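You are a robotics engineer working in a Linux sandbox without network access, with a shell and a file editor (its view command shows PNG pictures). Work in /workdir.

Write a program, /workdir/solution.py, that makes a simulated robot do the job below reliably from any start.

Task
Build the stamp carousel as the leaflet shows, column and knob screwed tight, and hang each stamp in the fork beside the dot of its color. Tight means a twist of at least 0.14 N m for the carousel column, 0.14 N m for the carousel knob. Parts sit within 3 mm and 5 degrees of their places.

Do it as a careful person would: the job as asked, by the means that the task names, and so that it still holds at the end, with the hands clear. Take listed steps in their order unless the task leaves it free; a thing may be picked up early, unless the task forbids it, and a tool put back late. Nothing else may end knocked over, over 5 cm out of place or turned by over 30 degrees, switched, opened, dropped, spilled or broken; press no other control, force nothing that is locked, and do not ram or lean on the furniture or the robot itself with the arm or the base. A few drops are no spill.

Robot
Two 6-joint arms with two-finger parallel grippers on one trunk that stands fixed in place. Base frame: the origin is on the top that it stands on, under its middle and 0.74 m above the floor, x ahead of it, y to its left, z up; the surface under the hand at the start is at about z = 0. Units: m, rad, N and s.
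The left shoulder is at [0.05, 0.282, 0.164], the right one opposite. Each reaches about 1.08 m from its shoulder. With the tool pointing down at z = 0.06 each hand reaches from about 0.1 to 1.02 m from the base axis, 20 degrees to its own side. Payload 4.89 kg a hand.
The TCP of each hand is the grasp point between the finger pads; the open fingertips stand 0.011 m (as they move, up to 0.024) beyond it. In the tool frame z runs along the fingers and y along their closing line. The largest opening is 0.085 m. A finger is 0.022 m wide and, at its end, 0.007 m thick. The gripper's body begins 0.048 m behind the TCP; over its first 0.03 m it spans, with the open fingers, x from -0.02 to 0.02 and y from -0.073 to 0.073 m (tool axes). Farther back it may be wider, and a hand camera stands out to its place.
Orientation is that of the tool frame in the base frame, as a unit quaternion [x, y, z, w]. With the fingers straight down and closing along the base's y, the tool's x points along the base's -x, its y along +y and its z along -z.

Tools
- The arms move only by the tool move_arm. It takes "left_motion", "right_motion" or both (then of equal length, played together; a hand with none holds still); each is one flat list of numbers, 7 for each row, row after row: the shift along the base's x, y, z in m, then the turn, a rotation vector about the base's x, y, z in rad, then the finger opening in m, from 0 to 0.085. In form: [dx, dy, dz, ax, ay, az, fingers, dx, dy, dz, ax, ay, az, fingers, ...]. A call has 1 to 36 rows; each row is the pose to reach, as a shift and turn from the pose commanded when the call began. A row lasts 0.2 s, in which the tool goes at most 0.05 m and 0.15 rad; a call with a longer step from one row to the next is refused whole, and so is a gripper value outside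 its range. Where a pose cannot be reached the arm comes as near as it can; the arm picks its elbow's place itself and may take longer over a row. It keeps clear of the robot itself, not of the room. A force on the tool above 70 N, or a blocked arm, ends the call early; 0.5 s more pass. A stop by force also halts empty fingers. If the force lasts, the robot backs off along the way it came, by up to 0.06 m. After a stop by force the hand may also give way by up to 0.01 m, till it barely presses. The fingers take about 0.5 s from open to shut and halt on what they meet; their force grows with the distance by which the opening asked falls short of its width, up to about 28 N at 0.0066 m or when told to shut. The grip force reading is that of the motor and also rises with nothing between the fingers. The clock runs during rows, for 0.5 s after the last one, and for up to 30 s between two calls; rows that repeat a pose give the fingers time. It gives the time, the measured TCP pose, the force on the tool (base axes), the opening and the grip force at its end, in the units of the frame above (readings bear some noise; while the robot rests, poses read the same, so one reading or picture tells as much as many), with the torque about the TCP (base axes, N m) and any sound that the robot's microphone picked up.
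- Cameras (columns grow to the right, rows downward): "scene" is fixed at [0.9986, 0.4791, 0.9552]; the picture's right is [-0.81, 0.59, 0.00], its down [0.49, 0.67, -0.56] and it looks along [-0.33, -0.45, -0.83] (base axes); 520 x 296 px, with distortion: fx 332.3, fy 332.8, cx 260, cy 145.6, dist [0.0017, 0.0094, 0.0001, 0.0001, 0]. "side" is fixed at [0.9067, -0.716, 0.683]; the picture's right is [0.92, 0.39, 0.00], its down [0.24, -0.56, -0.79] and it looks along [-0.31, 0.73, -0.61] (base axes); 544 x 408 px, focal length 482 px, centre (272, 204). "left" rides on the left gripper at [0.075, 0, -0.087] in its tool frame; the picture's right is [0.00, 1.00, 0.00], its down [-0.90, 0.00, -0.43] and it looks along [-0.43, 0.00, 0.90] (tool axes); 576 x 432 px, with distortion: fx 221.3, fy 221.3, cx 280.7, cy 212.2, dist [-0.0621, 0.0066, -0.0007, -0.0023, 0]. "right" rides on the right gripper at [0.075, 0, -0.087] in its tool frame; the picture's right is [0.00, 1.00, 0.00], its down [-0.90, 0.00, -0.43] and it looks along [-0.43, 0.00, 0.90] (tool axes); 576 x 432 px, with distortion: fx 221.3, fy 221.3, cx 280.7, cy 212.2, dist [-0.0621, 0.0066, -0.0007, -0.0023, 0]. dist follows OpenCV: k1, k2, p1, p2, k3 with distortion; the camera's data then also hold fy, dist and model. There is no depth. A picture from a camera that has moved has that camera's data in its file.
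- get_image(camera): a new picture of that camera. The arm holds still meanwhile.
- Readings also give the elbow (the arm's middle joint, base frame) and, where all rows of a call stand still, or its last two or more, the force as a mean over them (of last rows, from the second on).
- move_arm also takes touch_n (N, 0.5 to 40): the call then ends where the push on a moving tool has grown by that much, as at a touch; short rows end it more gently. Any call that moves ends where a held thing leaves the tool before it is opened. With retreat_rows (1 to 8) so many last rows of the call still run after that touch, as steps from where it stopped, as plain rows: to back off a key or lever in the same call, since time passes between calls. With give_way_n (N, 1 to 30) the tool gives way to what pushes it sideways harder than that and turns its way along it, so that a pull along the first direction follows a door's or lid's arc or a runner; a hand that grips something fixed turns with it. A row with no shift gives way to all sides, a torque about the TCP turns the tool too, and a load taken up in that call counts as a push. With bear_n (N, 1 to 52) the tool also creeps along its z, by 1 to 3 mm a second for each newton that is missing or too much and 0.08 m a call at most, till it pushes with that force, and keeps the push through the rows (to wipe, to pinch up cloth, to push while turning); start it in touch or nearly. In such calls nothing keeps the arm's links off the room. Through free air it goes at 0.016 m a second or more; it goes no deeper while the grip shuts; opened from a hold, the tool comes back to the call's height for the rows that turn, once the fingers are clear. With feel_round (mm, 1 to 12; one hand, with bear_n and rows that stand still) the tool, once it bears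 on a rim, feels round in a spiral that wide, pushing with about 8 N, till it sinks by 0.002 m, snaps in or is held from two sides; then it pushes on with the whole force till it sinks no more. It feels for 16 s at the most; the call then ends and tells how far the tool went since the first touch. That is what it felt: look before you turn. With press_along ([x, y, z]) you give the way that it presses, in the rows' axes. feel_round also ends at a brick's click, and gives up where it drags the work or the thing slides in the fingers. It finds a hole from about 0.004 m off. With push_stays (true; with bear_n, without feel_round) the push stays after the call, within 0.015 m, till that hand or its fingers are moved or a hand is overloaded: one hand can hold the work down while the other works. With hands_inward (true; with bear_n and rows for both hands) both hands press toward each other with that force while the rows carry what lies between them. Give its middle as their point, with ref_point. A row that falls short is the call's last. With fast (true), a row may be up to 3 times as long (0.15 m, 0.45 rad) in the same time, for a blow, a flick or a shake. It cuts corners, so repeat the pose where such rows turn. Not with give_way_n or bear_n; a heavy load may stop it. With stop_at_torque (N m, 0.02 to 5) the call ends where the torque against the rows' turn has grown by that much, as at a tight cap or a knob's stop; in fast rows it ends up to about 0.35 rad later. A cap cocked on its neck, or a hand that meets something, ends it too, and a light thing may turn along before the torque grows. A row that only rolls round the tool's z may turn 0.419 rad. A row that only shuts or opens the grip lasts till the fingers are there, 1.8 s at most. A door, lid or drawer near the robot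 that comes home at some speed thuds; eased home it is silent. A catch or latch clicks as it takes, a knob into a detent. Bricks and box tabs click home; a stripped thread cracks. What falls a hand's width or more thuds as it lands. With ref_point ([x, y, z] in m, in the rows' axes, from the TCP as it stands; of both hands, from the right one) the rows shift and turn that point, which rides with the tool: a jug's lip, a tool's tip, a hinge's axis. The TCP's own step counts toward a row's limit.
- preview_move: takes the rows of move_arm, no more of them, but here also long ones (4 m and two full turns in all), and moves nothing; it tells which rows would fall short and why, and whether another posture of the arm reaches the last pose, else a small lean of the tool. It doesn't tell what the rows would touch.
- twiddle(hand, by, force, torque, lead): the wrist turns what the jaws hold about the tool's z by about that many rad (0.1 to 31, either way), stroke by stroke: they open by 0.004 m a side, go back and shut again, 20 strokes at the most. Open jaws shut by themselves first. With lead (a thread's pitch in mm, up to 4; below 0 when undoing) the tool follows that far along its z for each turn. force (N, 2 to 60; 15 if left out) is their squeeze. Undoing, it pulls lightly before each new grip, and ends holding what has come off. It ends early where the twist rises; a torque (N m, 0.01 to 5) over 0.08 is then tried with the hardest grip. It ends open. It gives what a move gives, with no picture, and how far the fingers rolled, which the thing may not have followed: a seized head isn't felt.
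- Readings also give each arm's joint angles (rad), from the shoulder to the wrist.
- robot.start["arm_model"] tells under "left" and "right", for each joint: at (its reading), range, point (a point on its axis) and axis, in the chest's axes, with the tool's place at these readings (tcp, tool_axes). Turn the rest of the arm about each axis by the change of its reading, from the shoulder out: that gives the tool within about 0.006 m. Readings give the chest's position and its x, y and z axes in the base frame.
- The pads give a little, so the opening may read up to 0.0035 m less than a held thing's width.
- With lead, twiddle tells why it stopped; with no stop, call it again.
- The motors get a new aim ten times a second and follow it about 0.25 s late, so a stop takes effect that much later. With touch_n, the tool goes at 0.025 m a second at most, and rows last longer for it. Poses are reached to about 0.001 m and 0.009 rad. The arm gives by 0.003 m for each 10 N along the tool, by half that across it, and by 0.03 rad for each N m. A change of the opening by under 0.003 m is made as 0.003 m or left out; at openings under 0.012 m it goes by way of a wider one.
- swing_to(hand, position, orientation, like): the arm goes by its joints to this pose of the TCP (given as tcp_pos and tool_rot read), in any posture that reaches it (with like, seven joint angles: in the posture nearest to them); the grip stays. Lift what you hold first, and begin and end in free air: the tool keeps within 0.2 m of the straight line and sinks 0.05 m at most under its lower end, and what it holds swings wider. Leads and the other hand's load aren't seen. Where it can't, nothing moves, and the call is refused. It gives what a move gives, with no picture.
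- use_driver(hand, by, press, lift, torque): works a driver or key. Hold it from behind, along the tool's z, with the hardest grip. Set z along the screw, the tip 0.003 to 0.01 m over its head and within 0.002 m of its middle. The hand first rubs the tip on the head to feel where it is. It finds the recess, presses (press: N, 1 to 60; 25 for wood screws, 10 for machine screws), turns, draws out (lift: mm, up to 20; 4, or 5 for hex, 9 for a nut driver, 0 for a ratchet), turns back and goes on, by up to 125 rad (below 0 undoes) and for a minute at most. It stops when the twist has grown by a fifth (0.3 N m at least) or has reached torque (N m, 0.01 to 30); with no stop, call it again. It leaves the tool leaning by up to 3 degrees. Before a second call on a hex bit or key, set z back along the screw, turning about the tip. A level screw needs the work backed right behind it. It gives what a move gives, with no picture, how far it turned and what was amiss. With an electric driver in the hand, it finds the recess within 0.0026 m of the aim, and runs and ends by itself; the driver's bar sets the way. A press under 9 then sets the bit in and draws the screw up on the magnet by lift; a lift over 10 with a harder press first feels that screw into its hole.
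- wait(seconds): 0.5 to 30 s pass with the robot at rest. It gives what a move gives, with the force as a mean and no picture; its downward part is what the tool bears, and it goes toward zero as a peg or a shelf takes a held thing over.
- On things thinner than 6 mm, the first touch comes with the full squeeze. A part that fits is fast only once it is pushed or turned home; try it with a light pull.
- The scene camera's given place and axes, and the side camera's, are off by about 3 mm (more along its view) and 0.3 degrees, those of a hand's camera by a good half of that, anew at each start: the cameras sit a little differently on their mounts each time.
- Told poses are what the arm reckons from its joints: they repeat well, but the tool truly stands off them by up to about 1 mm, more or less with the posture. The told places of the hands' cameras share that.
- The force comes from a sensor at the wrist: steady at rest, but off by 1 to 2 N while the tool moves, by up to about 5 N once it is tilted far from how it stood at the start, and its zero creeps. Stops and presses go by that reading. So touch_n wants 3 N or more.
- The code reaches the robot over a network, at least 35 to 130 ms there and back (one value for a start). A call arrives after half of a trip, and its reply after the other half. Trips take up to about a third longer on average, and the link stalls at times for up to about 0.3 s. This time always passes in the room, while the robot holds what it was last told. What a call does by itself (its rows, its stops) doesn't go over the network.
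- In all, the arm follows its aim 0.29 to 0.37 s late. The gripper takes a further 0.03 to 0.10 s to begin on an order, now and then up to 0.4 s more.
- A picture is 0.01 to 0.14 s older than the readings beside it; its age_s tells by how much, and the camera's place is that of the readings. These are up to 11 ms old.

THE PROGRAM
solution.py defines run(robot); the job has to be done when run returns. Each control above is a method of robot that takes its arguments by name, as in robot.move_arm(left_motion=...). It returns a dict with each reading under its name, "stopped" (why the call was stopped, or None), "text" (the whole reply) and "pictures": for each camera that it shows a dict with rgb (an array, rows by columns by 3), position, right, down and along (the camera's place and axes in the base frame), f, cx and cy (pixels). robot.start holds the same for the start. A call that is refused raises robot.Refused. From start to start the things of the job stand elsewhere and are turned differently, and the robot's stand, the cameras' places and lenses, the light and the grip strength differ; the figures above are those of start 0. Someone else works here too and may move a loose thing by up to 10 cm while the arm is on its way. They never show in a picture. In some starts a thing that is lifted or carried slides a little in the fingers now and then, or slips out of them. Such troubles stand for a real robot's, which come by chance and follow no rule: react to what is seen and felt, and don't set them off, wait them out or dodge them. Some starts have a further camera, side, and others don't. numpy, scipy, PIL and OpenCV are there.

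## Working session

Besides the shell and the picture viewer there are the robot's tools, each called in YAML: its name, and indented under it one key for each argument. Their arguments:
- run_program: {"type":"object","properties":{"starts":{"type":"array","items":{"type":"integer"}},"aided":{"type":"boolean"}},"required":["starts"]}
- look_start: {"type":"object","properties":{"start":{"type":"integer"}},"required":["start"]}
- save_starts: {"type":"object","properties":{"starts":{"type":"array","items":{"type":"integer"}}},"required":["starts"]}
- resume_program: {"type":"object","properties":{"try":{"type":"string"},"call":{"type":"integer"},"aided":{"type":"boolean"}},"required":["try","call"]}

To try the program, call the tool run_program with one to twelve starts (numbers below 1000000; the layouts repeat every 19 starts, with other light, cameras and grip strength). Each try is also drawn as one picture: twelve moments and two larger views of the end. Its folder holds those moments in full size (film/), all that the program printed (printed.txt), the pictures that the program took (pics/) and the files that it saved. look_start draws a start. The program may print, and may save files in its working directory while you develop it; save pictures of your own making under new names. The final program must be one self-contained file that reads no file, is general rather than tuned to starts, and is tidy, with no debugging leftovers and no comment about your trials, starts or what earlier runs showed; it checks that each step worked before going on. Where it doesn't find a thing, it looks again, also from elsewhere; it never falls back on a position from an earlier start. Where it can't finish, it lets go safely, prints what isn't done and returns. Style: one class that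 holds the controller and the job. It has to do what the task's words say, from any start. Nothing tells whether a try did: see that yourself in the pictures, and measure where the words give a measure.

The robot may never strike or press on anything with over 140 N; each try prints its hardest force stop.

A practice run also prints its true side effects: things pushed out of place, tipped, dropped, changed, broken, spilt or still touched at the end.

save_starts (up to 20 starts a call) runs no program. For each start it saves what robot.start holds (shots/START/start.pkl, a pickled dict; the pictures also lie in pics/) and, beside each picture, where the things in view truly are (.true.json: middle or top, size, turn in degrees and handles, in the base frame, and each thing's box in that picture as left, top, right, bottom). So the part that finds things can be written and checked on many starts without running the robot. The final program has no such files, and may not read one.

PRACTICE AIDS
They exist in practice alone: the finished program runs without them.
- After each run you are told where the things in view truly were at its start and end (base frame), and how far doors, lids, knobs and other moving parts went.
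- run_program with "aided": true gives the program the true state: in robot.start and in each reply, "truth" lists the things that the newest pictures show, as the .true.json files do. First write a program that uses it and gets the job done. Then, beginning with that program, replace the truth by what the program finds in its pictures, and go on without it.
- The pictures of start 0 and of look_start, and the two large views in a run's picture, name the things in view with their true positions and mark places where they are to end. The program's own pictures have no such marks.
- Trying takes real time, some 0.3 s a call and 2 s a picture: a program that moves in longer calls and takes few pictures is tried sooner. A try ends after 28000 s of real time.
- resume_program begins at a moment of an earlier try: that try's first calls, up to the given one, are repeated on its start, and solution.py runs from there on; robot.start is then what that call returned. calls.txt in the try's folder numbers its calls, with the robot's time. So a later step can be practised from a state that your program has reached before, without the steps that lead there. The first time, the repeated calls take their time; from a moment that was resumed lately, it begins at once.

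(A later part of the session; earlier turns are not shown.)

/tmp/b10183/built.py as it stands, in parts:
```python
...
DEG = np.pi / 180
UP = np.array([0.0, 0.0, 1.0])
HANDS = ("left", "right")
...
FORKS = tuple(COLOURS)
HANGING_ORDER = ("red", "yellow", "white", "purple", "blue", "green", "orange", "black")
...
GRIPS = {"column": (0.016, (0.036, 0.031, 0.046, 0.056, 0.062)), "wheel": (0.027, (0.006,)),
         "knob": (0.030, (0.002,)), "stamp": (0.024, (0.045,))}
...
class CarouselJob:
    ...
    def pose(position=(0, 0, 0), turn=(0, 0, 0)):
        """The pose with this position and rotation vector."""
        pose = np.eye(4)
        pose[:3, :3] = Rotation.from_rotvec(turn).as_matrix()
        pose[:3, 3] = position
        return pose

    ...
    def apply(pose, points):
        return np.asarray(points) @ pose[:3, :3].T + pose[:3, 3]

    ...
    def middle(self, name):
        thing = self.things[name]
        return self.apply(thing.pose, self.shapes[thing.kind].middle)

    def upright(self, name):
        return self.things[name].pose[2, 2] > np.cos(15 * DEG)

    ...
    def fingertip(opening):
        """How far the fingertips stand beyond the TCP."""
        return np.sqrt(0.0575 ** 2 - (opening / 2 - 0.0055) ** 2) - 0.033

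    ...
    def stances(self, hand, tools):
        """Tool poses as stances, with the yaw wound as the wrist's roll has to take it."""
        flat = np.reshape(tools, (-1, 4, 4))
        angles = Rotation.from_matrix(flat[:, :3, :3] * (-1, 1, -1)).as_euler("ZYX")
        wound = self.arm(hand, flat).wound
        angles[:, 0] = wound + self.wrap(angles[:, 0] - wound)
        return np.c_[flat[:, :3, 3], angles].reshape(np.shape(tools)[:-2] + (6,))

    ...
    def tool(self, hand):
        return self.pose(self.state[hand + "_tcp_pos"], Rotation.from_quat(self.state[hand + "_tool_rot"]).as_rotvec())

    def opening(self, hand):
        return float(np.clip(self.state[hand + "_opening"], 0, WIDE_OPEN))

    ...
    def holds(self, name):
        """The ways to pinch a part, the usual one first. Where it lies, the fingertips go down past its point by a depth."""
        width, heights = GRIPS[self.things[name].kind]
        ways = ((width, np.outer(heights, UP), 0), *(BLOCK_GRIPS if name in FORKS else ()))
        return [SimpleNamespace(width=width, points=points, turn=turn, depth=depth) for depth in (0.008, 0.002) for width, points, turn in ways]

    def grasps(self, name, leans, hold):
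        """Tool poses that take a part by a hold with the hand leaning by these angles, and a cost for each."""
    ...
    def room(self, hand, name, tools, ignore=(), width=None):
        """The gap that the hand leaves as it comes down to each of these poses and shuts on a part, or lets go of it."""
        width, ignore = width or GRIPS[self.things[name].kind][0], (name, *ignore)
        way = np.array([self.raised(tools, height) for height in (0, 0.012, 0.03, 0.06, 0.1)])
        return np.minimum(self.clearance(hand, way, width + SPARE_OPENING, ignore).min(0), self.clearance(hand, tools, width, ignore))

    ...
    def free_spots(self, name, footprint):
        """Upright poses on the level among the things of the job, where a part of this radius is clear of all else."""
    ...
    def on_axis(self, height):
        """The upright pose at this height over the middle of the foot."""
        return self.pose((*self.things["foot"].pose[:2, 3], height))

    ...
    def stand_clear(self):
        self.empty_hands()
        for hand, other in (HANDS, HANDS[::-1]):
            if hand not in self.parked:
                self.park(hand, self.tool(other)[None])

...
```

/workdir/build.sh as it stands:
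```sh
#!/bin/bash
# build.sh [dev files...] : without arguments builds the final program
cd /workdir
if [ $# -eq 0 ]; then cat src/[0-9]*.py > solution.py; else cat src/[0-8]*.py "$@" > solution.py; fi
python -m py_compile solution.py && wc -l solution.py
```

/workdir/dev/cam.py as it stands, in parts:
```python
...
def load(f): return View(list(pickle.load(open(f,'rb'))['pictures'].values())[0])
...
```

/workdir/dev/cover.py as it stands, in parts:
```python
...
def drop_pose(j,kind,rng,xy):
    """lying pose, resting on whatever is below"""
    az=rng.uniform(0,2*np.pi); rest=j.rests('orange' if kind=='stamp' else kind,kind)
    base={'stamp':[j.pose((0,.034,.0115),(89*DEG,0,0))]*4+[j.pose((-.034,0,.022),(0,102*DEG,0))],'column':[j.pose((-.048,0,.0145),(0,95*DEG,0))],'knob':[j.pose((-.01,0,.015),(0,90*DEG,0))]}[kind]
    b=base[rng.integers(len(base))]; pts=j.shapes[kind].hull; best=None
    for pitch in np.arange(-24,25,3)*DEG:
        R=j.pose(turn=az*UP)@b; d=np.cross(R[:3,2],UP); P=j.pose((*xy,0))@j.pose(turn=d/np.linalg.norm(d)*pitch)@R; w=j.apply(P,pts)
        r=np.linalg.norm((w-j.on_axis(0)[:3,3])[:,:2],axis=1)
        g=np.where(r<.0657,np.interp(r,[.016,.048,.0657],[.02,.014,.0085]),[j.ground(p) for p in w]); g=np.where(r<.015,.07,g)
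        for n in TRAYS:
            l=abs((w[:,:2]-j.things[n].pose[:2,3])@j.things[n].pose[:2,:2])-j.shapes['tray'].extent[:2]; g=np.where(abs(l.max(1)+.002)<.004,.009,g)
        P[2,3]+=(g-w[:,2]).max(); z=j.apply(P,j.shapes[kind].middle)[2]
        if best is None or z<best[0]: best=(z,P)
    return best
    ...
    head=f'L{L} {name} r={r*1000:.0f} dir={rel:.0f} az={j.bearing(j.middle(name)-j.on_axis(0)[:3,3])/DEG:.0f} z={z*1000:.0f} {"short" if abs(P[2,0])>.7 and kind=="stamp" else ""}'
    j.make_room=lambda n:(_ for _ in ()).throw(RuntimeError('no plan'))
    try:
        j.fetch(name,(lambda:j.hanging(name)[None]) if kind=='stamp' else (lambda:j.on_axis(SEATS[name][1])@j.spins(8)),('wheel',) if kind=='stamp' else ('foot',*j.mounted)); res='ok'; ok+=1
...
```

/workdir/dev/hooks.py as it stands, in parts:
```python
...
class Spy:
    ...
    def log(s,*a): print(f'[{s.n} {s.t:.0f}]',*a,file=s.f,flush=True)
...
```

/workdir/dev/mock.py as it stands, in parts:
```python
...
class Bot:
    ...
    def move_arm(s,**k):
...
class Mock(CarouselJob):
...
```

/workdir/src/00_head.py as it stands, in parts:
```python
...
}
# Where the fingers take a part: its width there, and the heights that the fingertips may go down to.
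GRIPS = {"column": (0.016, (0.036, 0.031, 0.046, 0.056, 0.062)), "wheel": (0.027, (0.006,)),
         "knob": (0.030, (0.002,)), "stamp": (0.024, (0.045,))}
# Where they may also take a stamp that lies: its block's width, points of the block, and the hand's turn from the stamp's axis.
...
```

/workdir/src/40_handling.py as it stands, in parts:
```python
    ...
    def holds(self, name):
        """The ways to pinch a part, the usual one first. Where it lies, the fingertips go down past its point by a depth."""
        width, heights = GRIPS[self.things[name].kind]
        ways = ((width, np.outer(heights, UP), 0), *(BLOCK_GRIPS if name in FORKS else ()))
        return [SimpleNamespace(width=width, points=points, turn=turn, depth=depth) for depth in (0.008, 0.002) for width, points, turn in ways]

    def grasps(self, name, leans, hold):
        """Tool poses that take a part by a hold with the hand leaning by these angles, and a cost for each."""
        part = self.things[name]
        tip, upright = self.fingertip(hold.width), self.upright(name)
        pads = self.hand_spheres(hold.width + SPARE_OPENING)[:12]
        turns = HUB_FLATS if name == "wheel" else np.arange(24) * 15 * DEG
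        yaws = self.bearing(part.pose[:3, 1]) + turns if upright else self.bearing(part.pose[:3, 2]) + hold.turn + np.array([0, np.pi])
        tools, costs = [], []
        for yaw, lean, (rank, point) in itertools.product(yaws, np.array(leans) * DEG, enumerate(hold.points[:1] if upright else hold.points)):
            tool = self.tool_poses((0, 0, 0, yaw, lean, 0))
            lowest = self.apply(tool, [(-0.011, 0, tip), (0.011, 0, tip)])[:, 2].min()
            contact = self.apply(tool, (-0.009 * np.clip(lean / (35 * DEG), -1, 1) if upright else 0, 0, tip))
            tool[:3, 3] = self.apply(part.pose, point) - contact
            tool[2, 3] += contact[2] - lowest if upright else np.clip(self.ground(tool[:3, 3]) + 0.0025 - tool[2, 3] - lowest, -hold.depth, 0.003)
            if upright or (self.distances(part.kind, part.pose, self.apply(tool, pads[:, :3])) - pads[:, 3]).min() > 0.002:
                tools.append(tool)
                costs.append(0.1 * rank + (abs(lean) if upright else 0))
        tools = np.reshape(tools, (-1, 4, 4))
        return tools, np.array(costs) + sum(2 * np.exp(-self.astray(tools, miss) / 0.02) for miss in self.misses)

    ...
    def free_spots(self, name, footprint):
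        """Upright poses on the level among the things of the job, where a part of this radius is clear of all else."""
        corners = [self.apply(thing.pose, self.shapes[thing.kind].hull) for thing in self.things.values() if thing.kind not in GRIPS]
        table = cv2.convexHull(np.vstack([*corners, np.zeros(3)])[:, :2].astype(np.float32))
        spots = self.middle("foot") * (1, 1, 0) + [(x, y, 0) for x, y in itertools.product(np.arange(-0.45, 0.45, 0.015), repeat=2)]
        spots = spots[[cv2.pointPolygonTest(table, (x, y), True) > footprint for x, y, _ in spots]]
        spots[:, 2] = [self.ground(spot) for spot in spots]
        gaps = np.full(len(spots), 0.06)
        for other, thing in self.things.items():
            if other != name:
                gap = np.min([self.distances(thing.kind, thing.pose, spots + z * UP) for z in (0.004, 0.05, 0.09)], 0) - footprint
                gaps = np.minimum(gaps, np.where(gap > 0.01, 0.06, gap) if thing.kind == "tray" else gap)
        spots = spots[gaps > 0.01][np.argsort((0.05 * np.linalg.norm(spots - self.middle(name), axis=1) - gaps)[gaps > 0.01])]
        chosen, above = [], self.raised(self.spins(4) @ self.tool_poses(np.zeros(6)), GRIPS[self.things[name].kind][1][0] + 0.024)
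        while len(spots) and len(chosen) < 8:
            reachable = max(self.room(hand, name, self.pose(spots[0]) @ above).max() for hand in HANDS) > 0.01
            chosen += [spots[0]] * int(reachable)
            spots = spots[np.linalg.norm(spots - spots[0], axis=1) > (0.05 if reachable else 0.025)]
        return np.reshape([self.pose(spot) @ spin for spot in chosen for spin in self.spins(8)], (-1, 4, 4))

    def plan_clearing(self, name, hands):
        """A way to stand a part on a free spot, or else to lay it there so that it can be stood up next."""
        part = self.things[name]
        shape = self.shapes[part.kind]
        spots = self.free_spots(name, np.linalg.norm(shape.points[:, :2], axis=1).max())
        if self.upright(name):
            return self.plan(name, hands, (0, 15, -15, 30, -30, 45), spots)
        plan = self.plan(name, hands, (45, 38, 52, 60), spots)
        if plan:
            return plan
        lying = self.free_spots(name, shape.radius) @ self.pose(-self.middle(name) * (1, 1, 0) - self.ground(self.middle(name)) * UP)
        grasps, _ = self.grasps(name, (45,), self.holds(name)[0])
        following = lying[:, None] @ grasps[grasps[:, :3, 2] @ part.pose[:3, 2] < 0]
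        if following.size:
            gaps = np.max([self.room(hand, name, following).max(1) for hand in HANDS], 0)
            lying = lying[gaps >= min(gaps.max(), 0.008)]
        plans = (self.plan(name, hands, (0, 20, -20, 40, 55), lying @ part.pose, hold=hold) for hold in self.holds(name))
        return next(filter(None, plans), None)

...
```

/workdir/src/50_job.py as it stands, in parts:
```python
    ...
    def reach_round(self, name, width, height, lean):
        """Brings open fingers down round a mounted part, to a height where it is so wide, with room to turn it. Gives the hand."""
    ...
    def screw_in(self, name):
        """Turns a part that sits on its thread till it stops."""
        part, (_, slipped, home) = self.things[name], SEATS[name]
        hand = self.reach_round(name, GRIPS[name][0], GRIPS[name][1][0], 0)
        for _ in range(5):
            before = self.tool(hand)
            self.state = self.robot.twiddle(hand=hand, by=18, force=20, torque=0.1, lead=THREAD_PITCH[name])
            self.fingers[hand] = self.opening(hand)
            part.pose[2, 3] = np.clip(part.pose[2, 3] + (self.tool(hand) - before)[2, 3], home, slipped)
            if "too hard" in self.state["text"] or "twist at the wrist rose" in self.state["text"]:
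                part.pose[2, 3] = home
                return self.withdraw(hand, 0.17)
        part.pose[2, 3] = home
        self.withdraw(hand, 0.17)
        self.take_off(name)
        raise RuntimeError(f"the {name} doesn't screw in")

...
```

```bash
cd /workdir/dev; python - <<'E'
s=open('cover.py').read()
s=s.replace("""    j.make_room=lambda n:(_ for _ in ()).throw(RuntimeError('no plan'))
""","""    if os.environ.get('I') and str(i) not in os.environ['I'].split(): continue
    def why(n):
        out=[]
        for hold in j.holds(n)[:len(j.holds(n))//2]:
            G,_=j.grasps(n,(0,20,-20,40,55),hold)
            if not len(G): continue
            gaps=np.array([j.room(h,n,G,(),hold.width) for h in HANDS]); a,c=np.unravel_index(gaps.argmax(),gaps.shape)
            lim=[o for o in j.things if o!=n and j.room(HANDS[a],n,G[c][None],set(j.things)-{o},hold.width)[0]<.001]
            out.append(f"w{hold.width*1000:.0f}:{gaps.max()*1000:.0f}@{j.stances(HANDS[a],G[c])[4]/DEG:.0f}{lim}")
        raise RuntimeError(' '.join(out))
    if not os.environ.get('R'): j.make_room=why
""")
open('cover.py','w').write(s)
E
(I="3 14 16" python cover.py stamp 1 20 > /tmp/c1.txt 2>&1 & I="6 9 11 15 18 24" python cover.py stamp 2 30 > /tmp/c2.txt 2>&1; wait); cat /tmp/c1.txt /tmp/c2.txt
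```

```text
3 L9 red r=89 dir=-68 az=58 z=17 short FAIL w24:-8@40['wheel'] w24:-11@55['foot', 'wheel'] w44:-10@55['foot', 'wheel'] w18:-5@20['wheel']  3s
14 L5 white r=87 dir=-66 az=92 z=18 short FAIL w24:-22@20['first tray', 'wheel', 'yellow'] w24:-17@-20['foot', 'wheel', 'knob'] w44:-18@-20['foot', 'wheel', 'knob'] w18:-4@40['wheel']  3s
16 L4 blue r=101 dir=177 az=133 z=12  FAIL w24:1@-20['wheel'] w44:-5@40['second tray'] w18:-6@40['second tray', 'wheel']  3s
0 of 20
6 L12 white r=73 dir=-179 az=-107 z=19  FAIL w24:-15@-20['wheel'] w44:-1@55['first tray'] w18:-11@55['first tray', 'wheel', 'green']  3s
9 L8 blue r=123 dir=-74 az=-153 z=12  FAIL w24:-7@20['wheel'] w44:-14@55['wheel', 'white'] w18:-33@40['leaflet']  3s
11 L17 white r=128 dir=-109 az=39 z=12  FAIL w24:-11@0['wheel', 'red'] w44:-5@40['first tray'] w18:-11@40['first tray', 'orange']  3s
15 L8 red r=74 dir=139 az=-8 z=18  FAIL the right hand doesn't get through red:r55[5] 3s
18 L12 blue r=90 dir=-126 az=37 z=12  FAIL w24:-23@-20['foot', 'wheel', 'yellow'] w44:-4@-20['wheel'] w18:-14@40['leaflet']  5s
24 L4 green r=75 dir=-40 az=-63 z=19  FAIL w24:-3@55['wheel'] w44:-10@55['foot', 'wheel']  3s
0 of 30
```

```bash
cd /workdir; python - <<'E'
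p='src/40_handling.py'; s=open(p).read()
def rep(old,new):
    global s
    assert s.count(old)==1,old
    s=s.replace(old,new)
rep('''        return [SimpleNamespace(width=width, points=points, turn=turn, depth=depth) for depth in (0.008, 0.002) for width, points, turn in ways]
''','''        return [SimpleNamespace(width=width, points=points, turn=turn + skew * DEG, depth=depth)
                for skew in (0, 22, -22) for depth in (0.008, 0.002) for width, points, turn in ways]
''')
rep('(0, 20, -20, 40, 55), lying','(0, 20, -20, 40, 50, 62), lying')
open(p,'w').write(s)
E
cd dev; sed -i 's/(0,20,-20,40,55)/(0,20,-20,40,50,62)/; s/\[:len(j.holds(n))\/\/2\]/[:4]/' cover.py; (I="3 14 16" python cover.py stamp 1 20 > /tmp/c1.txt 2>&1 & I="6 9 11 15 18 24" python cover.py stamp 2 30 > /tmp/c2.txt 2>&1; wait); cat /tmp/c1.txt /tmp/c2.txt;  (timeout 500 python cover.py column 3 30 > /tmp/c1.txt 2>&1 & timeout 500 python cover.py knob 4 25 > /tmp/c2.txt 2>&1; wait); cat /tmp/c1.txt /tmp/c2.txt
```

```text
3 of 20
6 L12 white r=73 dir=-179 az=-107 z=19  FAIL w24:-15@-20['wheel'] w44:-2@50['first tray'] w18:-10@50['first tray', 'wheel']  4s
24 L4 green r=75 dir=-40 az=-63 z=19  FAIL w24:-2@62['leaflet', 'first tray', 'second tray', 'foot', 'wheel', 'yellow', 'white', 'orange', 'purple', 'black', 'red', 'blue', 'knob', 'column'] w44:-10@62['foot', 'wheel'] w18:-50@62['leaflet', 'first tray', 'second tray', 'foot', 'wheel', 'yellow', 'white', 'orange', 'purple', 'black', 'red', 'blue', 'knob', 'column']  4s
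4 of 30
30 of 30
0 L13 knob r=85 dir=-80 az=-145 z=15  FAIL w30:-12@50['foot', 'wheel'] w30:-12@50['foot', 'wheel'] w30:-7@50['leaflet', 'first tray', 'second tray', 'foot', 'wheel', 'yellow', 'green', 'white', 'orange', 'purple', 'black', 'red', 'blue', 'column'] w30:-10@50['leaflet', 'first tray', 'second tray', 'foot', 'wheel', 'yellow', 'green', 'white', 'orange', 'purple', 'black', 'red', 'blue', 'column']  4s
1 L11 knob r=113 dir=-152 az=-36 z=15  FAIL the knob can't be taken kno:r-20 kno:r kno:r kno:r kno:r kno:r kno:r 19s
2 L17 knob r=102 dir=-14 az=-11 z=15  FAIL the knob can't be taken kno:l20 kno:r kno:r kno:r kno:r kno:r kno:r 17s
3 L11 knob r=137 dir=167 az=-119 z=15  FAIL the knob can't be taken kno:r-20 kno:r kno:r kno:r kno:r kno:r kno:r 25s
5 L3 knob r=115 dir=-119 az=94 z=22  FAIL the knob can't be taken kno:r40[3] kno:r kno:r kno:r kno:r kno:r kno:r 25s
6 L0 knob r=93 dir=26 az=-108 z=15  FAIL the knob can't be taken kno:r50 kno:r kno:r kno:r kno:r kno:r kno:r 27s
7 L10 knob r=90 dir=-90 az=76 z=15  FAIL w30:-12@50['second tray', 'foot', 'wheel'] w30:-11@50['second tray', 'foot', 'wheel'] w30:-12@50['second tray', 'foot', 'wheel', 'white'] w30:-11@50['second tray', 'wheel', 'white']  4s
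8 L2 knob r=83 dir=-134 az=-33 z=15  FAIL w30:-7@40['leaflet', 'wheel'] w30:-9@50['leaflet', 'wheel'] w30:-7@40['foot', 'wheel'] w30:-9@50['foot', 'wheel']  3s
9 L1 knob r=101 dir=163 az=-8 z=15  FAIL the knob can't be taken kno:l20 kno:l kno:l kno:l kno:l kno:l kno:l 24s
10 L12 knob r=104 dir=180 az=111 z=15  FAIL the knob can't be taken kno:l-20[3] kno:r-20 kno:r-20 kno:r-20 kno:r-20 kno:r-20 kno:r-20 29s
11 L14 knob r=135 dir=-54 az=82 z=23  FAIL the knob can't be taken kno:l20 kno:l kno:l kno:l kno:l kno:l kno:l 15s
12 L0 knob r=110 dir=-131 az=23 z=15  FAIL the knob can't be taken kno:l40 kno:r kno:r kno:r kno:r kno:r kno:r 30s
13 L6 knob r=119 dir=44 az=136 z=15  FAIL the knob can't be taken kno:r20[1] kno:l20 kno:l20 kno:l20 kno:l20 kno:l20 kno:l20 20s
14 L16 knob r=117 dir=56 az=25 z=15  FAIL the knob can't be taken kno:l40[5] kno:l kno:l kno:l kno:l kno:l kno:l 22s
15 L17 knob r=87 dir=-62 az=-123 z=15  FAIL w30:-18@0['foot', 'wheel'] w30:-16@20['leaflet', 'wheel'] w30:-16@-20['wheel'] w30:-15@-20['wheel']  3s
16 L10 knob r=115 dir=18 az=35 z=15  FAIL the knob can't be taken kno:l20 kno:l kno:l kno:l kno:l kno:l kno:l 18s
17 L9 knob r=111 dir=127 az=140 z=15  FAIL the knob can't be taken kno:r-20[1] kno:r40 kno:r40 kno:r40 kno:r40 kno:r40 kno:r40 23s
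18 L14 knob r=105 dir=-33 az=-34 z=15  FAIL the knob can't be taken kno:r50 kno:l kno:l kno:l kno:l kno:l kno:l 18s
19 L8 knob r=97 dir=140 az=-177 z=15  FAIL w30:-3@-20['wheel'] w30:-3@-20['wheel'] w30:-8@-20['leaflet'] w30:-5@-20['leaflet']  3s
20 L14 knob r=100 dir=-53 az=-93 z=15  FAIL the knob can't be taken kno:r50[3] kno:r kno:r kno:r kno:r kno:r kno:r 25s
21 L16 knob r=87 dir=24 az=-35 z=15  FAIL the knob can't be taken kno:r50 kno:r20 kno:r20 kno:r20 kno:r20 kno:r20 kno:r20 18s
22 L11 knob r=126 dir=-96 az=20 z=15  FAIL the knob can't be taken kno:r50[5] kno:l kno:l kno:l kno:l kno:l kno:l 17s
23 L6 knob r=138 dir=107 az=86 z=19  FAIL the knob can't be taken kno:l20 kno:l kno:l kno:l kno:l kno:l kno:l 20s
24 L14 knob r=130 dir=127 az=144 z=15  FAIL the knob can't be taken kno:r-20 kno:l kno:l kno:l kno:l kno:l kno:l 22s
1 of 25
```

```bash
cd /workdir/dev; cat > t52.py <<'E'
from mock import *
K=pickle.load(open('known_all.pkl','rb')); L=11
b=Bot(pickle.load(open(f'/workdir/shots/{L}/start.pkl','rb'))); j=Mock(b); b.j=j; j.log=[]; j.things=K[L]
j.things['knob'].pose=j.pose((.5,-.25,0.004))@j.pose(turn=-1.5*UP)@j.pose((-.01,0,.015),(0,90*DEG,0)); j.things['wheel'].pose=j.on_axis(.09)
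for hs in ((0.002,),(0.010,),(0.012,)):
  GRIPS['knob']=(0.03,hs)
  G,_=j.grasps('knob',(45,38,52,60),j.holds('knob')[0]); spots=j.free_spots('knob',.015)
  for g in G:
    pl=spots@np.linalg.inv(j.things['knob'].pose)@g; r=j.room('right','knob',pl)
    print(hs,(j.stances('right',g)[3:5]/DEG).round(),j.room('right','knob',g[None]).round(4),r.max().round(4),(j.stances('right',pl[r.argmax()])[4]/DEG).round(),(j.apply(pl[r.argmax()],[(x,0,j.fingertip(.03)) for x in (-.011,.011)])[:,2]-spots[r.argmax()][2,3]).round(4))
E
python t52.py | grep -v '\[-1\.\]' | head -30
```

```text
(0.002,) [-86.  45.] [0.0056] 0.001 -45.0 [ 0.0098 -0.0058]
(0.002,) [-86.  38.] [0.0041] -0.0162 -52.0 [ 0.0107 -0.0067]
(0.002,) [-86.  52.] [0.007] 0.0177 -38.0 [ 0.0088 -0.0048]
(0.002,) [-86.  60.] [0.0023] 0.024 -30.0 [ 0.0075 -0.0035]
(0.002,) [94. 45.] [-0.0047] -0.2642 45.0 [-0.0058  0.0098]
(0.002,) [94. 38.] [-0.0046] -0.2362 52.0 [-0.0067  0.0107]
(0.002,) [94. 52.] [-0.0049] -0.2889 38.0 [-0.0048  0.0088]
(0.002,) [94. 60.] [-0.0153] -0.3128 30.0 [-0.0035  0.0075]
(0.01,) [-86.  45.] [0.0107] 0.009 -45.0 [0.0178 0.0022]
(0.01,) [-86.  38.] [0.0092] -0.0082 -52.0 [0.0187 0.0013]
(0.01,) [-86.  52.] [0.012] 0.0257 -38.0 [0.0168 0.0032]
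(0.01,) [-86.  60.] [0.006] 0.032 -30.0 [0.0155 0.0045]
(0.01,) [94. 45.] [0.0004] -0.2562 45.0 [0.0022 0.0178]
(0.01,) [94. 38.] [0.0004] -0.2282 52.0 [0.0013 0.0187]
(0.01,) [94. 52.] [0.0001] -0.2809 38.0 [0.0032 0.0168]
(0.01,) [94. 60.] [-0.0122] -0.3048 30.0 [0.0045 0.0155]
(0.012,) [-86.  45.] [0.0123] 0.011 -45.0 [0.0198 0.0042]
(0.012,) [-86.  38.] [0.0108] -0.0062 -52.0 [0.0207 0.0033]
(0.012,) [-86.  52.] [0.0136] 0.0277 -38.0 [0.0188 0.0052]
(0.012,) [-86.  60.] [0.006] 0.034 -30.0 [0.0175 0.0065]
(0.012,) [94. 45.] [0.0015] -0.2542 45.0 [0.0042 0.0198]
(0.012,) [94. 38.] [0.0023] -0.2262 52.0 [0.0033 0.0207]
(0.012,) [94. 52.] [0.0004] -0.2789 38.0 [0.0052 0.0188]
(0.012,) [94. 60.] [-0.0112] -0.3028 30.0 [0.0065 0.0175]
```

```bash
cd /workdir; python - <<'E'
def edit(p,*pairs):
    s=open(p).read()
    for old,new in pairs:
        assert old in s,old
        s=s.replace(old,new)
    open(p,'w').write(s)
edit('src/00_head.py',('''# Where the fingers take a part: its width there, and the heights that the fingertips may go down to.
GRIPS = {"column": (0.016, (0.036, 0.031, 0.046, 0.056, 0.062)), "wheel": (0.027, (0.006,)),
         "knob": (0.030, (0.002,)), "stamp": (0.024, (0.045,))}''','''# Where the fingers take a part: its width there, and the fingertips' height on it as it stands and as it lies.
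GRIPS = {"column": (0.016, 0.036, (0.036, 0.031, 0.046, 0.056, 0.062)), "wheel": (0.027, 0.006, ()),
         "knob": (0.030, 0.002, (0.011,)), "stamp": (0.024, 0.045, (0.045,))}'''))
edit('src/40_handling.py',('''        width, heights = GRIPS[self.things[name].kind]
        ways = ((width, np.outer(heights, UP), 0),''','''        width, standing, lying = GRIPS[self.things[name].kind]
        ways = ((width, np.outer(standing if self.upright(name) else lying, UP), 0),'''),
('enumerate(hold.points[:1] if upright else hold.points)','enumerate(hold.points)'),('.kind][1][0] + 0.024','.kind][1] + 0.024'))
edit('src/50_job.py',('self.reach_round(name, GRIPS[name][0], GRIPS[name][1][0], 0)','self.reach_round(name, *GRIPS[name][:2], 0)'))
E
cd dev; A=1 I="1 2 3" python cover.py knob 4 25
```

```text
1 L11 knob r=113 dir=-152 az=-36 z=15  FAIL the knob can't be taken kno:r50 kno:r kno:r kno:r kno:r kno:r kno:r 22s
2 L17 knob r=102 dir=-14 az=-11 z=15  FAIL the knob can't be taken kno:l20 kno:r kno:r kno:r kno:r kno:r kno:r 17s
3 L11 knob r=137 dir=167 az=-119 z=15  FAIL the knob can't be taken kno:r-20 kno:r kno:r kno:r kno:r kno:r kno:r 26s
0 of 25
```

```bash
cd /workdir/dev; cat > /tmp/dbg.py <<'E'
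import re
s=open('/workdir/dev/cover.py').read()
s=s.replace("    try:\n        j.fetch","""    op=j.plan
    def pl(n,h,le,g,*a,**k):
        r=op(n,h,le,g,*a,**k); G,_=j.grasps(n,le,k.get('hold') or j.holds(n)[0]); print(le,len(G),len(g),j.things[n].pose[:3,2].round(2),j.things[n].pose[:3,3].round(3),r and r.goal[:3,2].round(2)); return r
    j.plan=pl
    try:
        j.fetch""")
exec(s)
E
cp /tmp/dbg.py dbg.py; A=1 I="2" python dbg.py knob 4 25 | head -12
```

```text
(45, 38, 52, 60) 8 64 [ 0.82 -0.39 -0.41] [0.594 0.029 0.019] None
(0, 20, -20, 40, 50, 62) 12 14 [ 0.82 -0.39 -0.41] [0.594 0.029 0.019] [ 0.82 -0.39 -0.41]
(45, 38, 52, 60) 8 64 [ 0.82 -0.39 -0.41] [0.594 0.029 0.019] None
(0, 20, -20, 40, 50, 62) 12 14 [ 0.82 -0.39 -0.41] [0.594 0.029 0.019] [ 0.82 -0.39 -0.41]
(45, 38, 52, 60) 8 64 [ 0.82 -0.39 -0.41] [ 0.503 -0.175  0.023] None
(0, 20, -20, 40, 50, 62) 12 30 [ 0.82 -0.39 -0.41] [ 0.503 -0.175  0.023] [ 0.82 -0.39 -0.41]
(45, 38, 52, 60) 8 64 [ 0.82 -0.39 -0.41] [ 0.503 -0.175  0.023] None
(0, 20, -20, 40, 50, 62) 12 30 [ 0.82 -0.39 -0.41] [ 0.503 -0.175  0.023] [ 0.82 -0.39 -0.41]
(45, 38, 52, 60) 8 64 [ 0.82 -0.39 -0.41] [ 0.503 -0.175  0.023] None
(0, 20, -20, 40, 50, 62) 12 30 [ 0.82 -0.39 -0.41] [ 0.503 -0.175  0.023] [ 0.82 -0.39 -0.41]
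(45, 38, 52, 60) 8 64 [ 0.82 -0.39 -0.41] [ 0.503 -0.175  0.023] None
(0, 20, -20, 40, 50, 62) 12 30 [ 0.82 -0.39 -0.41] [ 0.503 -0.175  0.023] [ 0.82 -0.39 -0.41]Exception ignored on flushing sys.stdout:
BrokenPipeError: [Errno 32] Broken pipe
```

```bash
cd /workdir; sed -i 's/for pitch in np.arange(-24,25,3)\*DEG:/for pitch in np.arange(-24,25,3)*DEG if kind!="knob" else [0]:/' dev/cover.py; cat > dev/chaos.py <<'E'

class Chaos(Dev):
    def __init__(s,robot,names):
        super().__init__(robot); s.rng=np.random.default_rng(int(robot.start['pictures']['scene']['rgb'].sum())); s.left=set(names)
    def command(s,h,shifts,**o):
        if h==s.holder and s.held in s.left and 'bear_n' not in o and abs(shifts).max()>.003:
            n=max(1,int(len(shifts)*s.rng.uniform(.1,1))); at=s.tool(h)[:3,3]+shifts[n-1,:3]
            if np.linalg.norm((at-s.middle('foot'))[:2])<.15 and s.rng.random()<(.3 if s.held in FORKS else .45):
                s.left.remove(s.held); k=h+'_motion'
                r=s.robot.move_arm(**{k:np.c_[shifts[:n],np.zeros(n)].ravel().tolist()},**o); s.log('DROP',s.held,f"r={np.linalg.norm((r[h+'_tcp_pos']-s.middle('foot'))[:2]):.3f} z={r[h+'_tcp_pos'][2]:.3f}")
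                s.robot.move_arm(**{k:([0]*6+[s.opening(h)+.004])*4}); shifts=np.zeros((4,6)); o={}
        return super().command(h,shifts,**o)
    def recover(s):
        super().recover()
        for n in s.lost:
            t=s.robot.T.get(n)
            if t: s.log('  LIES',n,f"r={np.linalg.norm((t['centre']-s.middle('foot'))[:2]):.3f} z={t['centre'][2]} tilt={t['tilt']}")
    def persevere(s,step,*a):
        for attempt in range(4):
            try:
                if attempt: s.recover()
                s.log('STEP',step.__name__,*a); step(*a); return True
            except (RuntimeError,s.robot.Refused) as e: s.log('SETBACK',repr(e))
        s.log('GAVE UP',*a); return False
E
cat > dev/exp26.py <<'E'
def run(robot):
    j=Chaos(robot,FORKS)
    try:
        j.persevere(j.survey) and j.persevere(j.mount,'column') and j.persevere(j.mount,'wheel') and [j.persevere(j.hang,c) for c in HANGING_ORDER] and j.persevere(j.inspect)
        j.left={'knob'}; j.persevere(j.seat,'knob')
        j.stand_clear()
    except Exception: j.log(traceback.format_exc()); print(traceback.format_exc()[-300:])
    j.log('END')
E
./build.sh dev/hooks.py dev/chaos.py dev/exp26.py; cd dev; (timeout 400 python cover.py knob 4 12 > /tmp/c2.txt 2>&1 & timeout 400 python mock.py 3 10 14 1 > /tmp/c1.txt; wait); cut -c1-200 /tmp/c2.txt; cut -c1-330 /tmp/c1.txt
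```

```text
1791 solution.py
0 L13 knob r=85 dir=-84 az=-141 z=15  FAIL w30:-13@50['foot', 'wheel'] w30:-13@50['foot', 'wheel'] w30:-7@50['leaflet', 'first tray', 'second tray', 'foot', 'wheel', 'yellow', 'green', 'white', 'orang
7 L10 knob r=90 dir=-93 az=80 z=22  FAIL w30:-9@50['second tray', 'foot', 'wheel'] w30:-13@20['wheel'] w30:-12@50['second tray', 'wheel', 'white'] w30:-13@20['wheel']  4s
8 L2 knob r=83 dir=-137 az=-30 z=15  FAIL w30:-7@40['leaflet', 'wheel'] w30:-8@40['leaflet', 'wheel'] w30:-7@40['foot', 'wheel'] w30:-10@40['foot', 'wheel']  3s
9 of 12
The carousel is built and all stamps hang in their forks.
3 Pl 7 Pr 7 Pl 4 Pr 4 SHIFT(0,-10) Pr col:l Pl col:r45 col:r whe:r Pr kno:l red:l yel:l whi:l pur:l Pl blu:r gre:r Pr ora:l bla:l Pl | worst (0.005, 'left', 'hang', 'yellow') t=1317 cpu=33
The carousel is built and all stamps hang in their forks.
10 Pl 7 Pr 7 Pl 4 Pr 4 SHIFT(25,0) Pl Pr Pl Pr col:l-20 col:l45 col:l Pl whe:r Pr kno:l red:l yel:l whi:l pur:l Pl blu:r gre:r Pr ora:l bla:l Pl | worst (0.005, 'left', 'hang', 'yellow') t=1353 cpu=49
The carousel is built and all stamps hang in their forks.
14 Pl 7 Pr 7 Pl 4 Pr 4 SHIFT(25,-20) Pr col:l Pl col:r45 col:r whe:r Pr kno:l red:l yel:l whi:l pur:l Pl blu:r gre:r Pr ora:l bla:l Pl | worst (0.005, 'left', 'hang', 'yellow') t=1323 cpu=33
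The carousel is built and all stamps hang in their forks.
1 Pl 7 Pr 7 4 Pl 4 Pr col:l38 col:l Pl whe:r Pr kno:l red:l yel:l whi:l pur:l Pl blu:r gre:r Pr ora:l bla:l Pl | worst (0.005, 'right', 'hang', 'blue') t=1224 cpu=30
```

run_program:
  starts: [143,144,145,146,147,148]
  aided: true

```text
start 143: the simulator could not run this start; take another

start 144: the program ran to its end; ended at 2736 s after 1149 calls; force stops 0; side effects: none; picture: runs/036_start144/film.png
truly, at the start (base frame, m): carousel foot middle [0.486, 0.049, 0.016], turned 29.0 degrees; carousel wheel middle [0.515, -0.23, 0.012], turned 114.0 degrees; paid stamp middle [0.557, 0.286, 0.038], turned 99.0 degrees; copy stamp middle [0.654, -0.29, 0.038], turned 82.0 degrees; draft stamp middle [0.615, 0.357, 0.038], turned 109.0 degrees; posted stamp middle [0.645, -0.146, 0.038], turned 109.0 degrees; entered stamp middle [0.56, 0.211, 0.038], turned 86.0 degrees; overdue stamp middle [0.64, 0.215, 0.038], turned 102.0 degrees; filed stamp middle [0.584, 0.441, 0.034], turned -177.0 degrees; void stamp middle [0.637, 0.29, 0.038], turned 94.0 degrees; carousel column middle [0.502, 0.283, 0.014], turned 178.0 degrees; carousel knob middle [0.522, 0.351, 0.014], turned 107.0 degrees; stamp tray middle [0.542, 0.286, 0.007], turned 92.0 degrees; wheel tray middle [0.55, -0.227, 0.006], turned 94.0 degrees
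truly, at the end (base frame, m): carousel foot middle [0.488, 0.053, 0.016], turned 21.0 degrees; carousel wheel middle [0.487, 0.053, 0.098], turned 174.0 degrees; paid stamp middle [0.499, 0.107, 0.022], turned 178.0 degrees; copy stamp middle [0.445, 0.106, 0.087], turned -152.0 degrees; draft stamp middle [0.42, 0.061, 0.087], turned -94.0 degrees; posted stamp middle [0.43, 0.008, 0.089], turned -56.0 degrees; entered stamp middle [0.48, -0.012, 0.087], turned -55.0 degrees; overdue stamp middle [0.531, -0.002, 0.089], turned 30.0 degrees; filed stamp middle [0.552, 0.046, 0.087], turned 78.0 degrees; void stamp middle [0.539, 0.095, 0.087], turned 119.0 degrees; carousel column middle [0.488, 0.053, 0.068], turned 110.0 degrees; carousel knob middle [0.488, 0.053, 0.124], turned 59.0 degrees; stamp tray middle [0.543, 0.288, 0.007], turned 92.0 degrees

start 145: the program ran to its end; ended at 1979 s after 781 calls; force stops 0; side effects: none; picture: runs/036_start145/film.png
truly, at the start (base frame, m): carousel foot middle [0.49, 0.0, 0.016], turned -3.0 degrees; carousel wheel middle [0.474, -0.234, 0.012], turned 105.0 degrees; paid stamp middle [0.489, 0.236, 0.038], turned -62.0 degrees; copy stamp middle [0.603, -0.316, 0.038], turned 73.0 degrees; draft stamp middle [0.574, 0.411, 0.034], turned -133.0 degrees; posted stamp middle [0.615, -0.171, 0.038], turned 100.0 degrees; entered stamp middle [0.521, 0.164, 0.038], turned 86.0 degrees; overdue stamp middle [0.601, 0.167, 0.038], turned 102.0 degrees; filed stamp middle [0.504, 0.301, 0.038], turned -6.0 degrees; void stamp middle [0.584, 0.27, 0.038], turned -151.0 degrees; carousel column middle [0.428, 0.263, 0.014], turned 54.0 degrees; carousel knob middle [0.472, 0.409,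 0.01], turned -1.0 degrees; stamp tray middle [0.504, 0.238, 0.007], turned 92.0 degrees; wheel tray middle [0.509, -0.237, 0.006], turned 85.0 degrees
truly, at the end (base frame, m): carousel foot middle [0.488, 0.002, 0.016], turned -5.0 degrees; carousel wheel middle [0.488, 0.001, 0.098], turned 99.0 degrees; paid stamp middle [0.553, 0.012, 0.087], turned 99.0 degrees; copy stamp middle [0.526, 0.055, 0.087], turned 145.0 degrees; draft stamp middle [0.477, 0.066, 0.087], turned -170.0 degrees; posted stamp middle [0.434, 0.04, 0.087], turned -125.0 degrees; entered stamp middle [0.422, -0.01, 0.087], turned -82.0 degrees; overdue stamp middle [0.45, -0.053, 0.087], turned -37.0 degrees; filed stamp middle [0.499, -0.064, 0.087], turned 10.0 degrees; void stamp middle [0.542, -0.038, 0.087], turned 55.0 degrees; carousel column middle [0.488, 0.002, 0.069], turned -21.0 degrees; carousel knob middle [0.488, 0.002, 0.124], turned -50.0 degrees

start 146: the program ran to its end; ended at 4896 s after 2168 calls; force stops 0; side effects: none; picture: runs/036_start146/film.png
truly, at the start (base frame, m): carousel foot middle [0.374, -0.038, 0.016], turned 25.0 degrees; carousel wheel middle [0.567, -0.196, 0.012], turned 163.0 degrees; paid stamp middle [0.244, 0.204, 0.038], turned 121.0 degrees; copy stamp middle [0.704, -0.13, 0.038], turned 131.0 degrees; draft stamp middle [0.262, 0.297, 0.038], turned 139.0 degrees; posted stamp middle [0.587, -0.043, 0.038], turned 158.0 degrees; entered stamp middle [0.311, 0.134, 0.038], turned 129.0 degrees; overdue stamp middle [0.368, 0.191, 0.038], turned 145.0 degrees; filed stamp middle [0.13, 0.295, 0.034], turned 137.0 degrees; void stamp middle [0.315, 0.244, 0.038], turned 137.0 degrees; carousel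 column middle [0.176, 0.138, 0.014], turned -94.0 degrees; carousel knob middle [0.064, 0.218, 0.01], turned -93.0 degrees; wheel tray middle [0.588, -0.168, 0.006], turned 143.0 degrees; carousel leaflet middle [0.176, -0.235, 0.133], turned 145.0 degrees
truly, at the end (base frame, m): carousel foot middle [0.372, -0.036, 0.016], turned 23.0 degrees; carousel wheel middle [0.372, -0.036, 0.098], turned 160.0 degrees; paid stamp middle [0.395, 0.027, 0.087], turned 160.0 degrees; copy stamp middle [0.344, 0.024, 0.087], turned -154.0 degrees; draft stamp middle [0.309, -0.013, 0.087], turned -110.0 degrees; posted stamp middle [0.311, -0.065, 0.087], turned -64.0 degrees; entered stamp middle [0.349, -0.099, 0.087], turned -20.0 degrees; overdue stamp middle [0.395, -0.053, 0.113], turned -99.0 degrees; filed stamp middle [0.435, -0.058, 0.087], turned 70.0 degrees; void stamp middle [0.432, -0.009, 0.087], turned 116.0 degrees; carousel column middle [0.372, -0.036, 0.068], turned -63.0 degrees; carousel knob middle [0.064, 0.218, 0.01], turned -93.0 degrees; carousel leaflet middle [0.176, -0.235, 0.133], turned 145.0 degrees

start 147: the program ran to its end; ended at 2568 s after 1050 calls; force stops 0; side effects: none; picture: runs/036_start147/film.png
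truly, at the start (base frame, m): carousel foot middle [0.486, 0.042, 0.016], turned -31.0 degrees; carousel wheel middle [0.515, -0.235, 0.012], turned 107.0 degrees; paid stamp middle [0.57, 0.36, 0.038], turned -68.0 degrees; copy stamp middle [0.646, -0.312, 0.038], turned 75.0 degrees; draft stamp middle [0.63, 0.393, 0.038], turned -88.0 degrees; posted stamp middle [0.654, -0.167, 0.038], turned 102.0 degrees; entered stamp middle [0.565, 0.225, 0.038], turned 84.0 degrees; overdue stamp middle [0.645, 0.225, 0.038], turned 100.0 degrees; filed stamp middle [0.591, 0.473, 0.034], turned 43.0 degrees; void stamp middle [0.645, 0.3, 0.038], turned 92.0 degrees; carousel column middle [0.508, 0.321, 0.014], turned -48.0 degrees; carousel knob middle [0.428, 0.456, 0.01], turned -130.0 degrees; stamp tray middle [0.55, 0.3, 0.007], turned 90.0 degrees; carousel leaflet middle [0.233, 0.128, 0.133], turned 102.0 degrees; wheel tray middle [0.55, -0.236, 0.006], turned 87.0 degrees
truly, at the end (base frame, m): carousel foot middle [0.482, 0.038, 0.016], turned -37.0 degrees; carousel wheel middle [0.482, 0.038, 0.098], turned 110.0 degrees; paid stamp middle [0.544, 0.06, 0.087], turned 111.0 degrees; copy stamp middle [0.511, 0.099, 0.087], turned 153.0 degrees; draft stamp middle [0.458, 0.101, 0.087], turned -160.0 degrees; posted stamp middle [0.421, 0.066, 0.087], turned -115.0 degrees; entered stamp middle [0.419, 0.015, 0.087], turned -70.0 degrees; overdue stamp middle [0.454, -0.022, 0.087], turned -25.0 degrees; filed stamp middle [0.505, -0.024, 0.087], turned 20.0 degrees; void stamp middle [0.542, 0.011, 0.087], turned 64.0 degrees; carousel column middle [0.482, 0.038, 0.068], turned 21.0 degrees; carousel knob middle [0.484, 0.093, 0.105], turned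 91.0 degrees; stamp tray middle [0.55, 0.3, 0.007], turned 90.0 degrees

start 148: the program ran to its end; ended at 2295 s after 961 calls; force stops 0; side effects: none; picture: runs/036_start148/film.png
truly, at the start (base frame, m): carousel foot middle [0.479, 0.031, 0.016], turned -161.0 degrees; carousel wheel middle [0.495, -0.221, 0.012], turned 97.0 degrees; paid stamp middle [0.545, 0.308, 0.038], turned 147.0 degrees; copy stamp middle [0.61, -0.32, 0.038], turned 65.0 degrees; draft stamp middle [0.618, 0.393, 0.038], turned 174.0 degrees; posted stamp middle [0.644, -0.179, 0.038], turned 92.0 degrees; entered stamp middle [0.565, 0.225, 0.038], turned 84.0 degrees; overdue stamp middle [0.645, 0.225, 0.038], turned 100.0 degrees; filed stamp middle [0.65, 0.458, 0.034], turned 156.0 degrees; void stamp middle [0.645, 0.3, 0.038], turned 92.0 degrees; carousel column middle [0.432, 0.335, 0.016], turned -165.0 degrees; carousel knob middle [0.45, 0.471, 0.01], turned 122.0 degrees; wheel tray middle [0.529, -0.229, 0.006], turned 77.0 degrees; stamp tray middle [0.55, 0.3, 0.007], turned 90.0 degrees; carousel leaflet middle [0.216, 0.037, 0.133], turned 97.0 degrees
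truly, at the end (base frame, m): carousel foot middle [0.478, 0.031, 0.016], turned -167.0 degrees; carousel wheel middle [0.478, 0.031, 0.098], turned 122.0 degrees; paid stamp middle [0.534, 0.067, 0.087], turned 122.0 degrees; copy stamp middle [0.492, 0.096, 0.087], turned 168.0 degrees; draft stamp middle [0.443, 0.087, 0.087], turned -148.0 degrees; posted stamp middle [0.413, 0.045, 0.087], turned -104.0 degrees; entered stamp middle [0.421, -0.004, 0.087], turned -58.0 degrees; overdue stamp middle [0.463, -0.035, 0.087], turned -14.0 degrees; filed stamp middle [0.513, -0.025, 0.087], turned 33.0 degrees; void stamp middle [0.544, 0.016, 0.087], turned 79.0 degrees; carousel column middle [0.478, 0.031, 0.068], turned 62.0 degrees; carousel knob middle [0.478, 0.031, 0.124], turned 64.0 degrees
```

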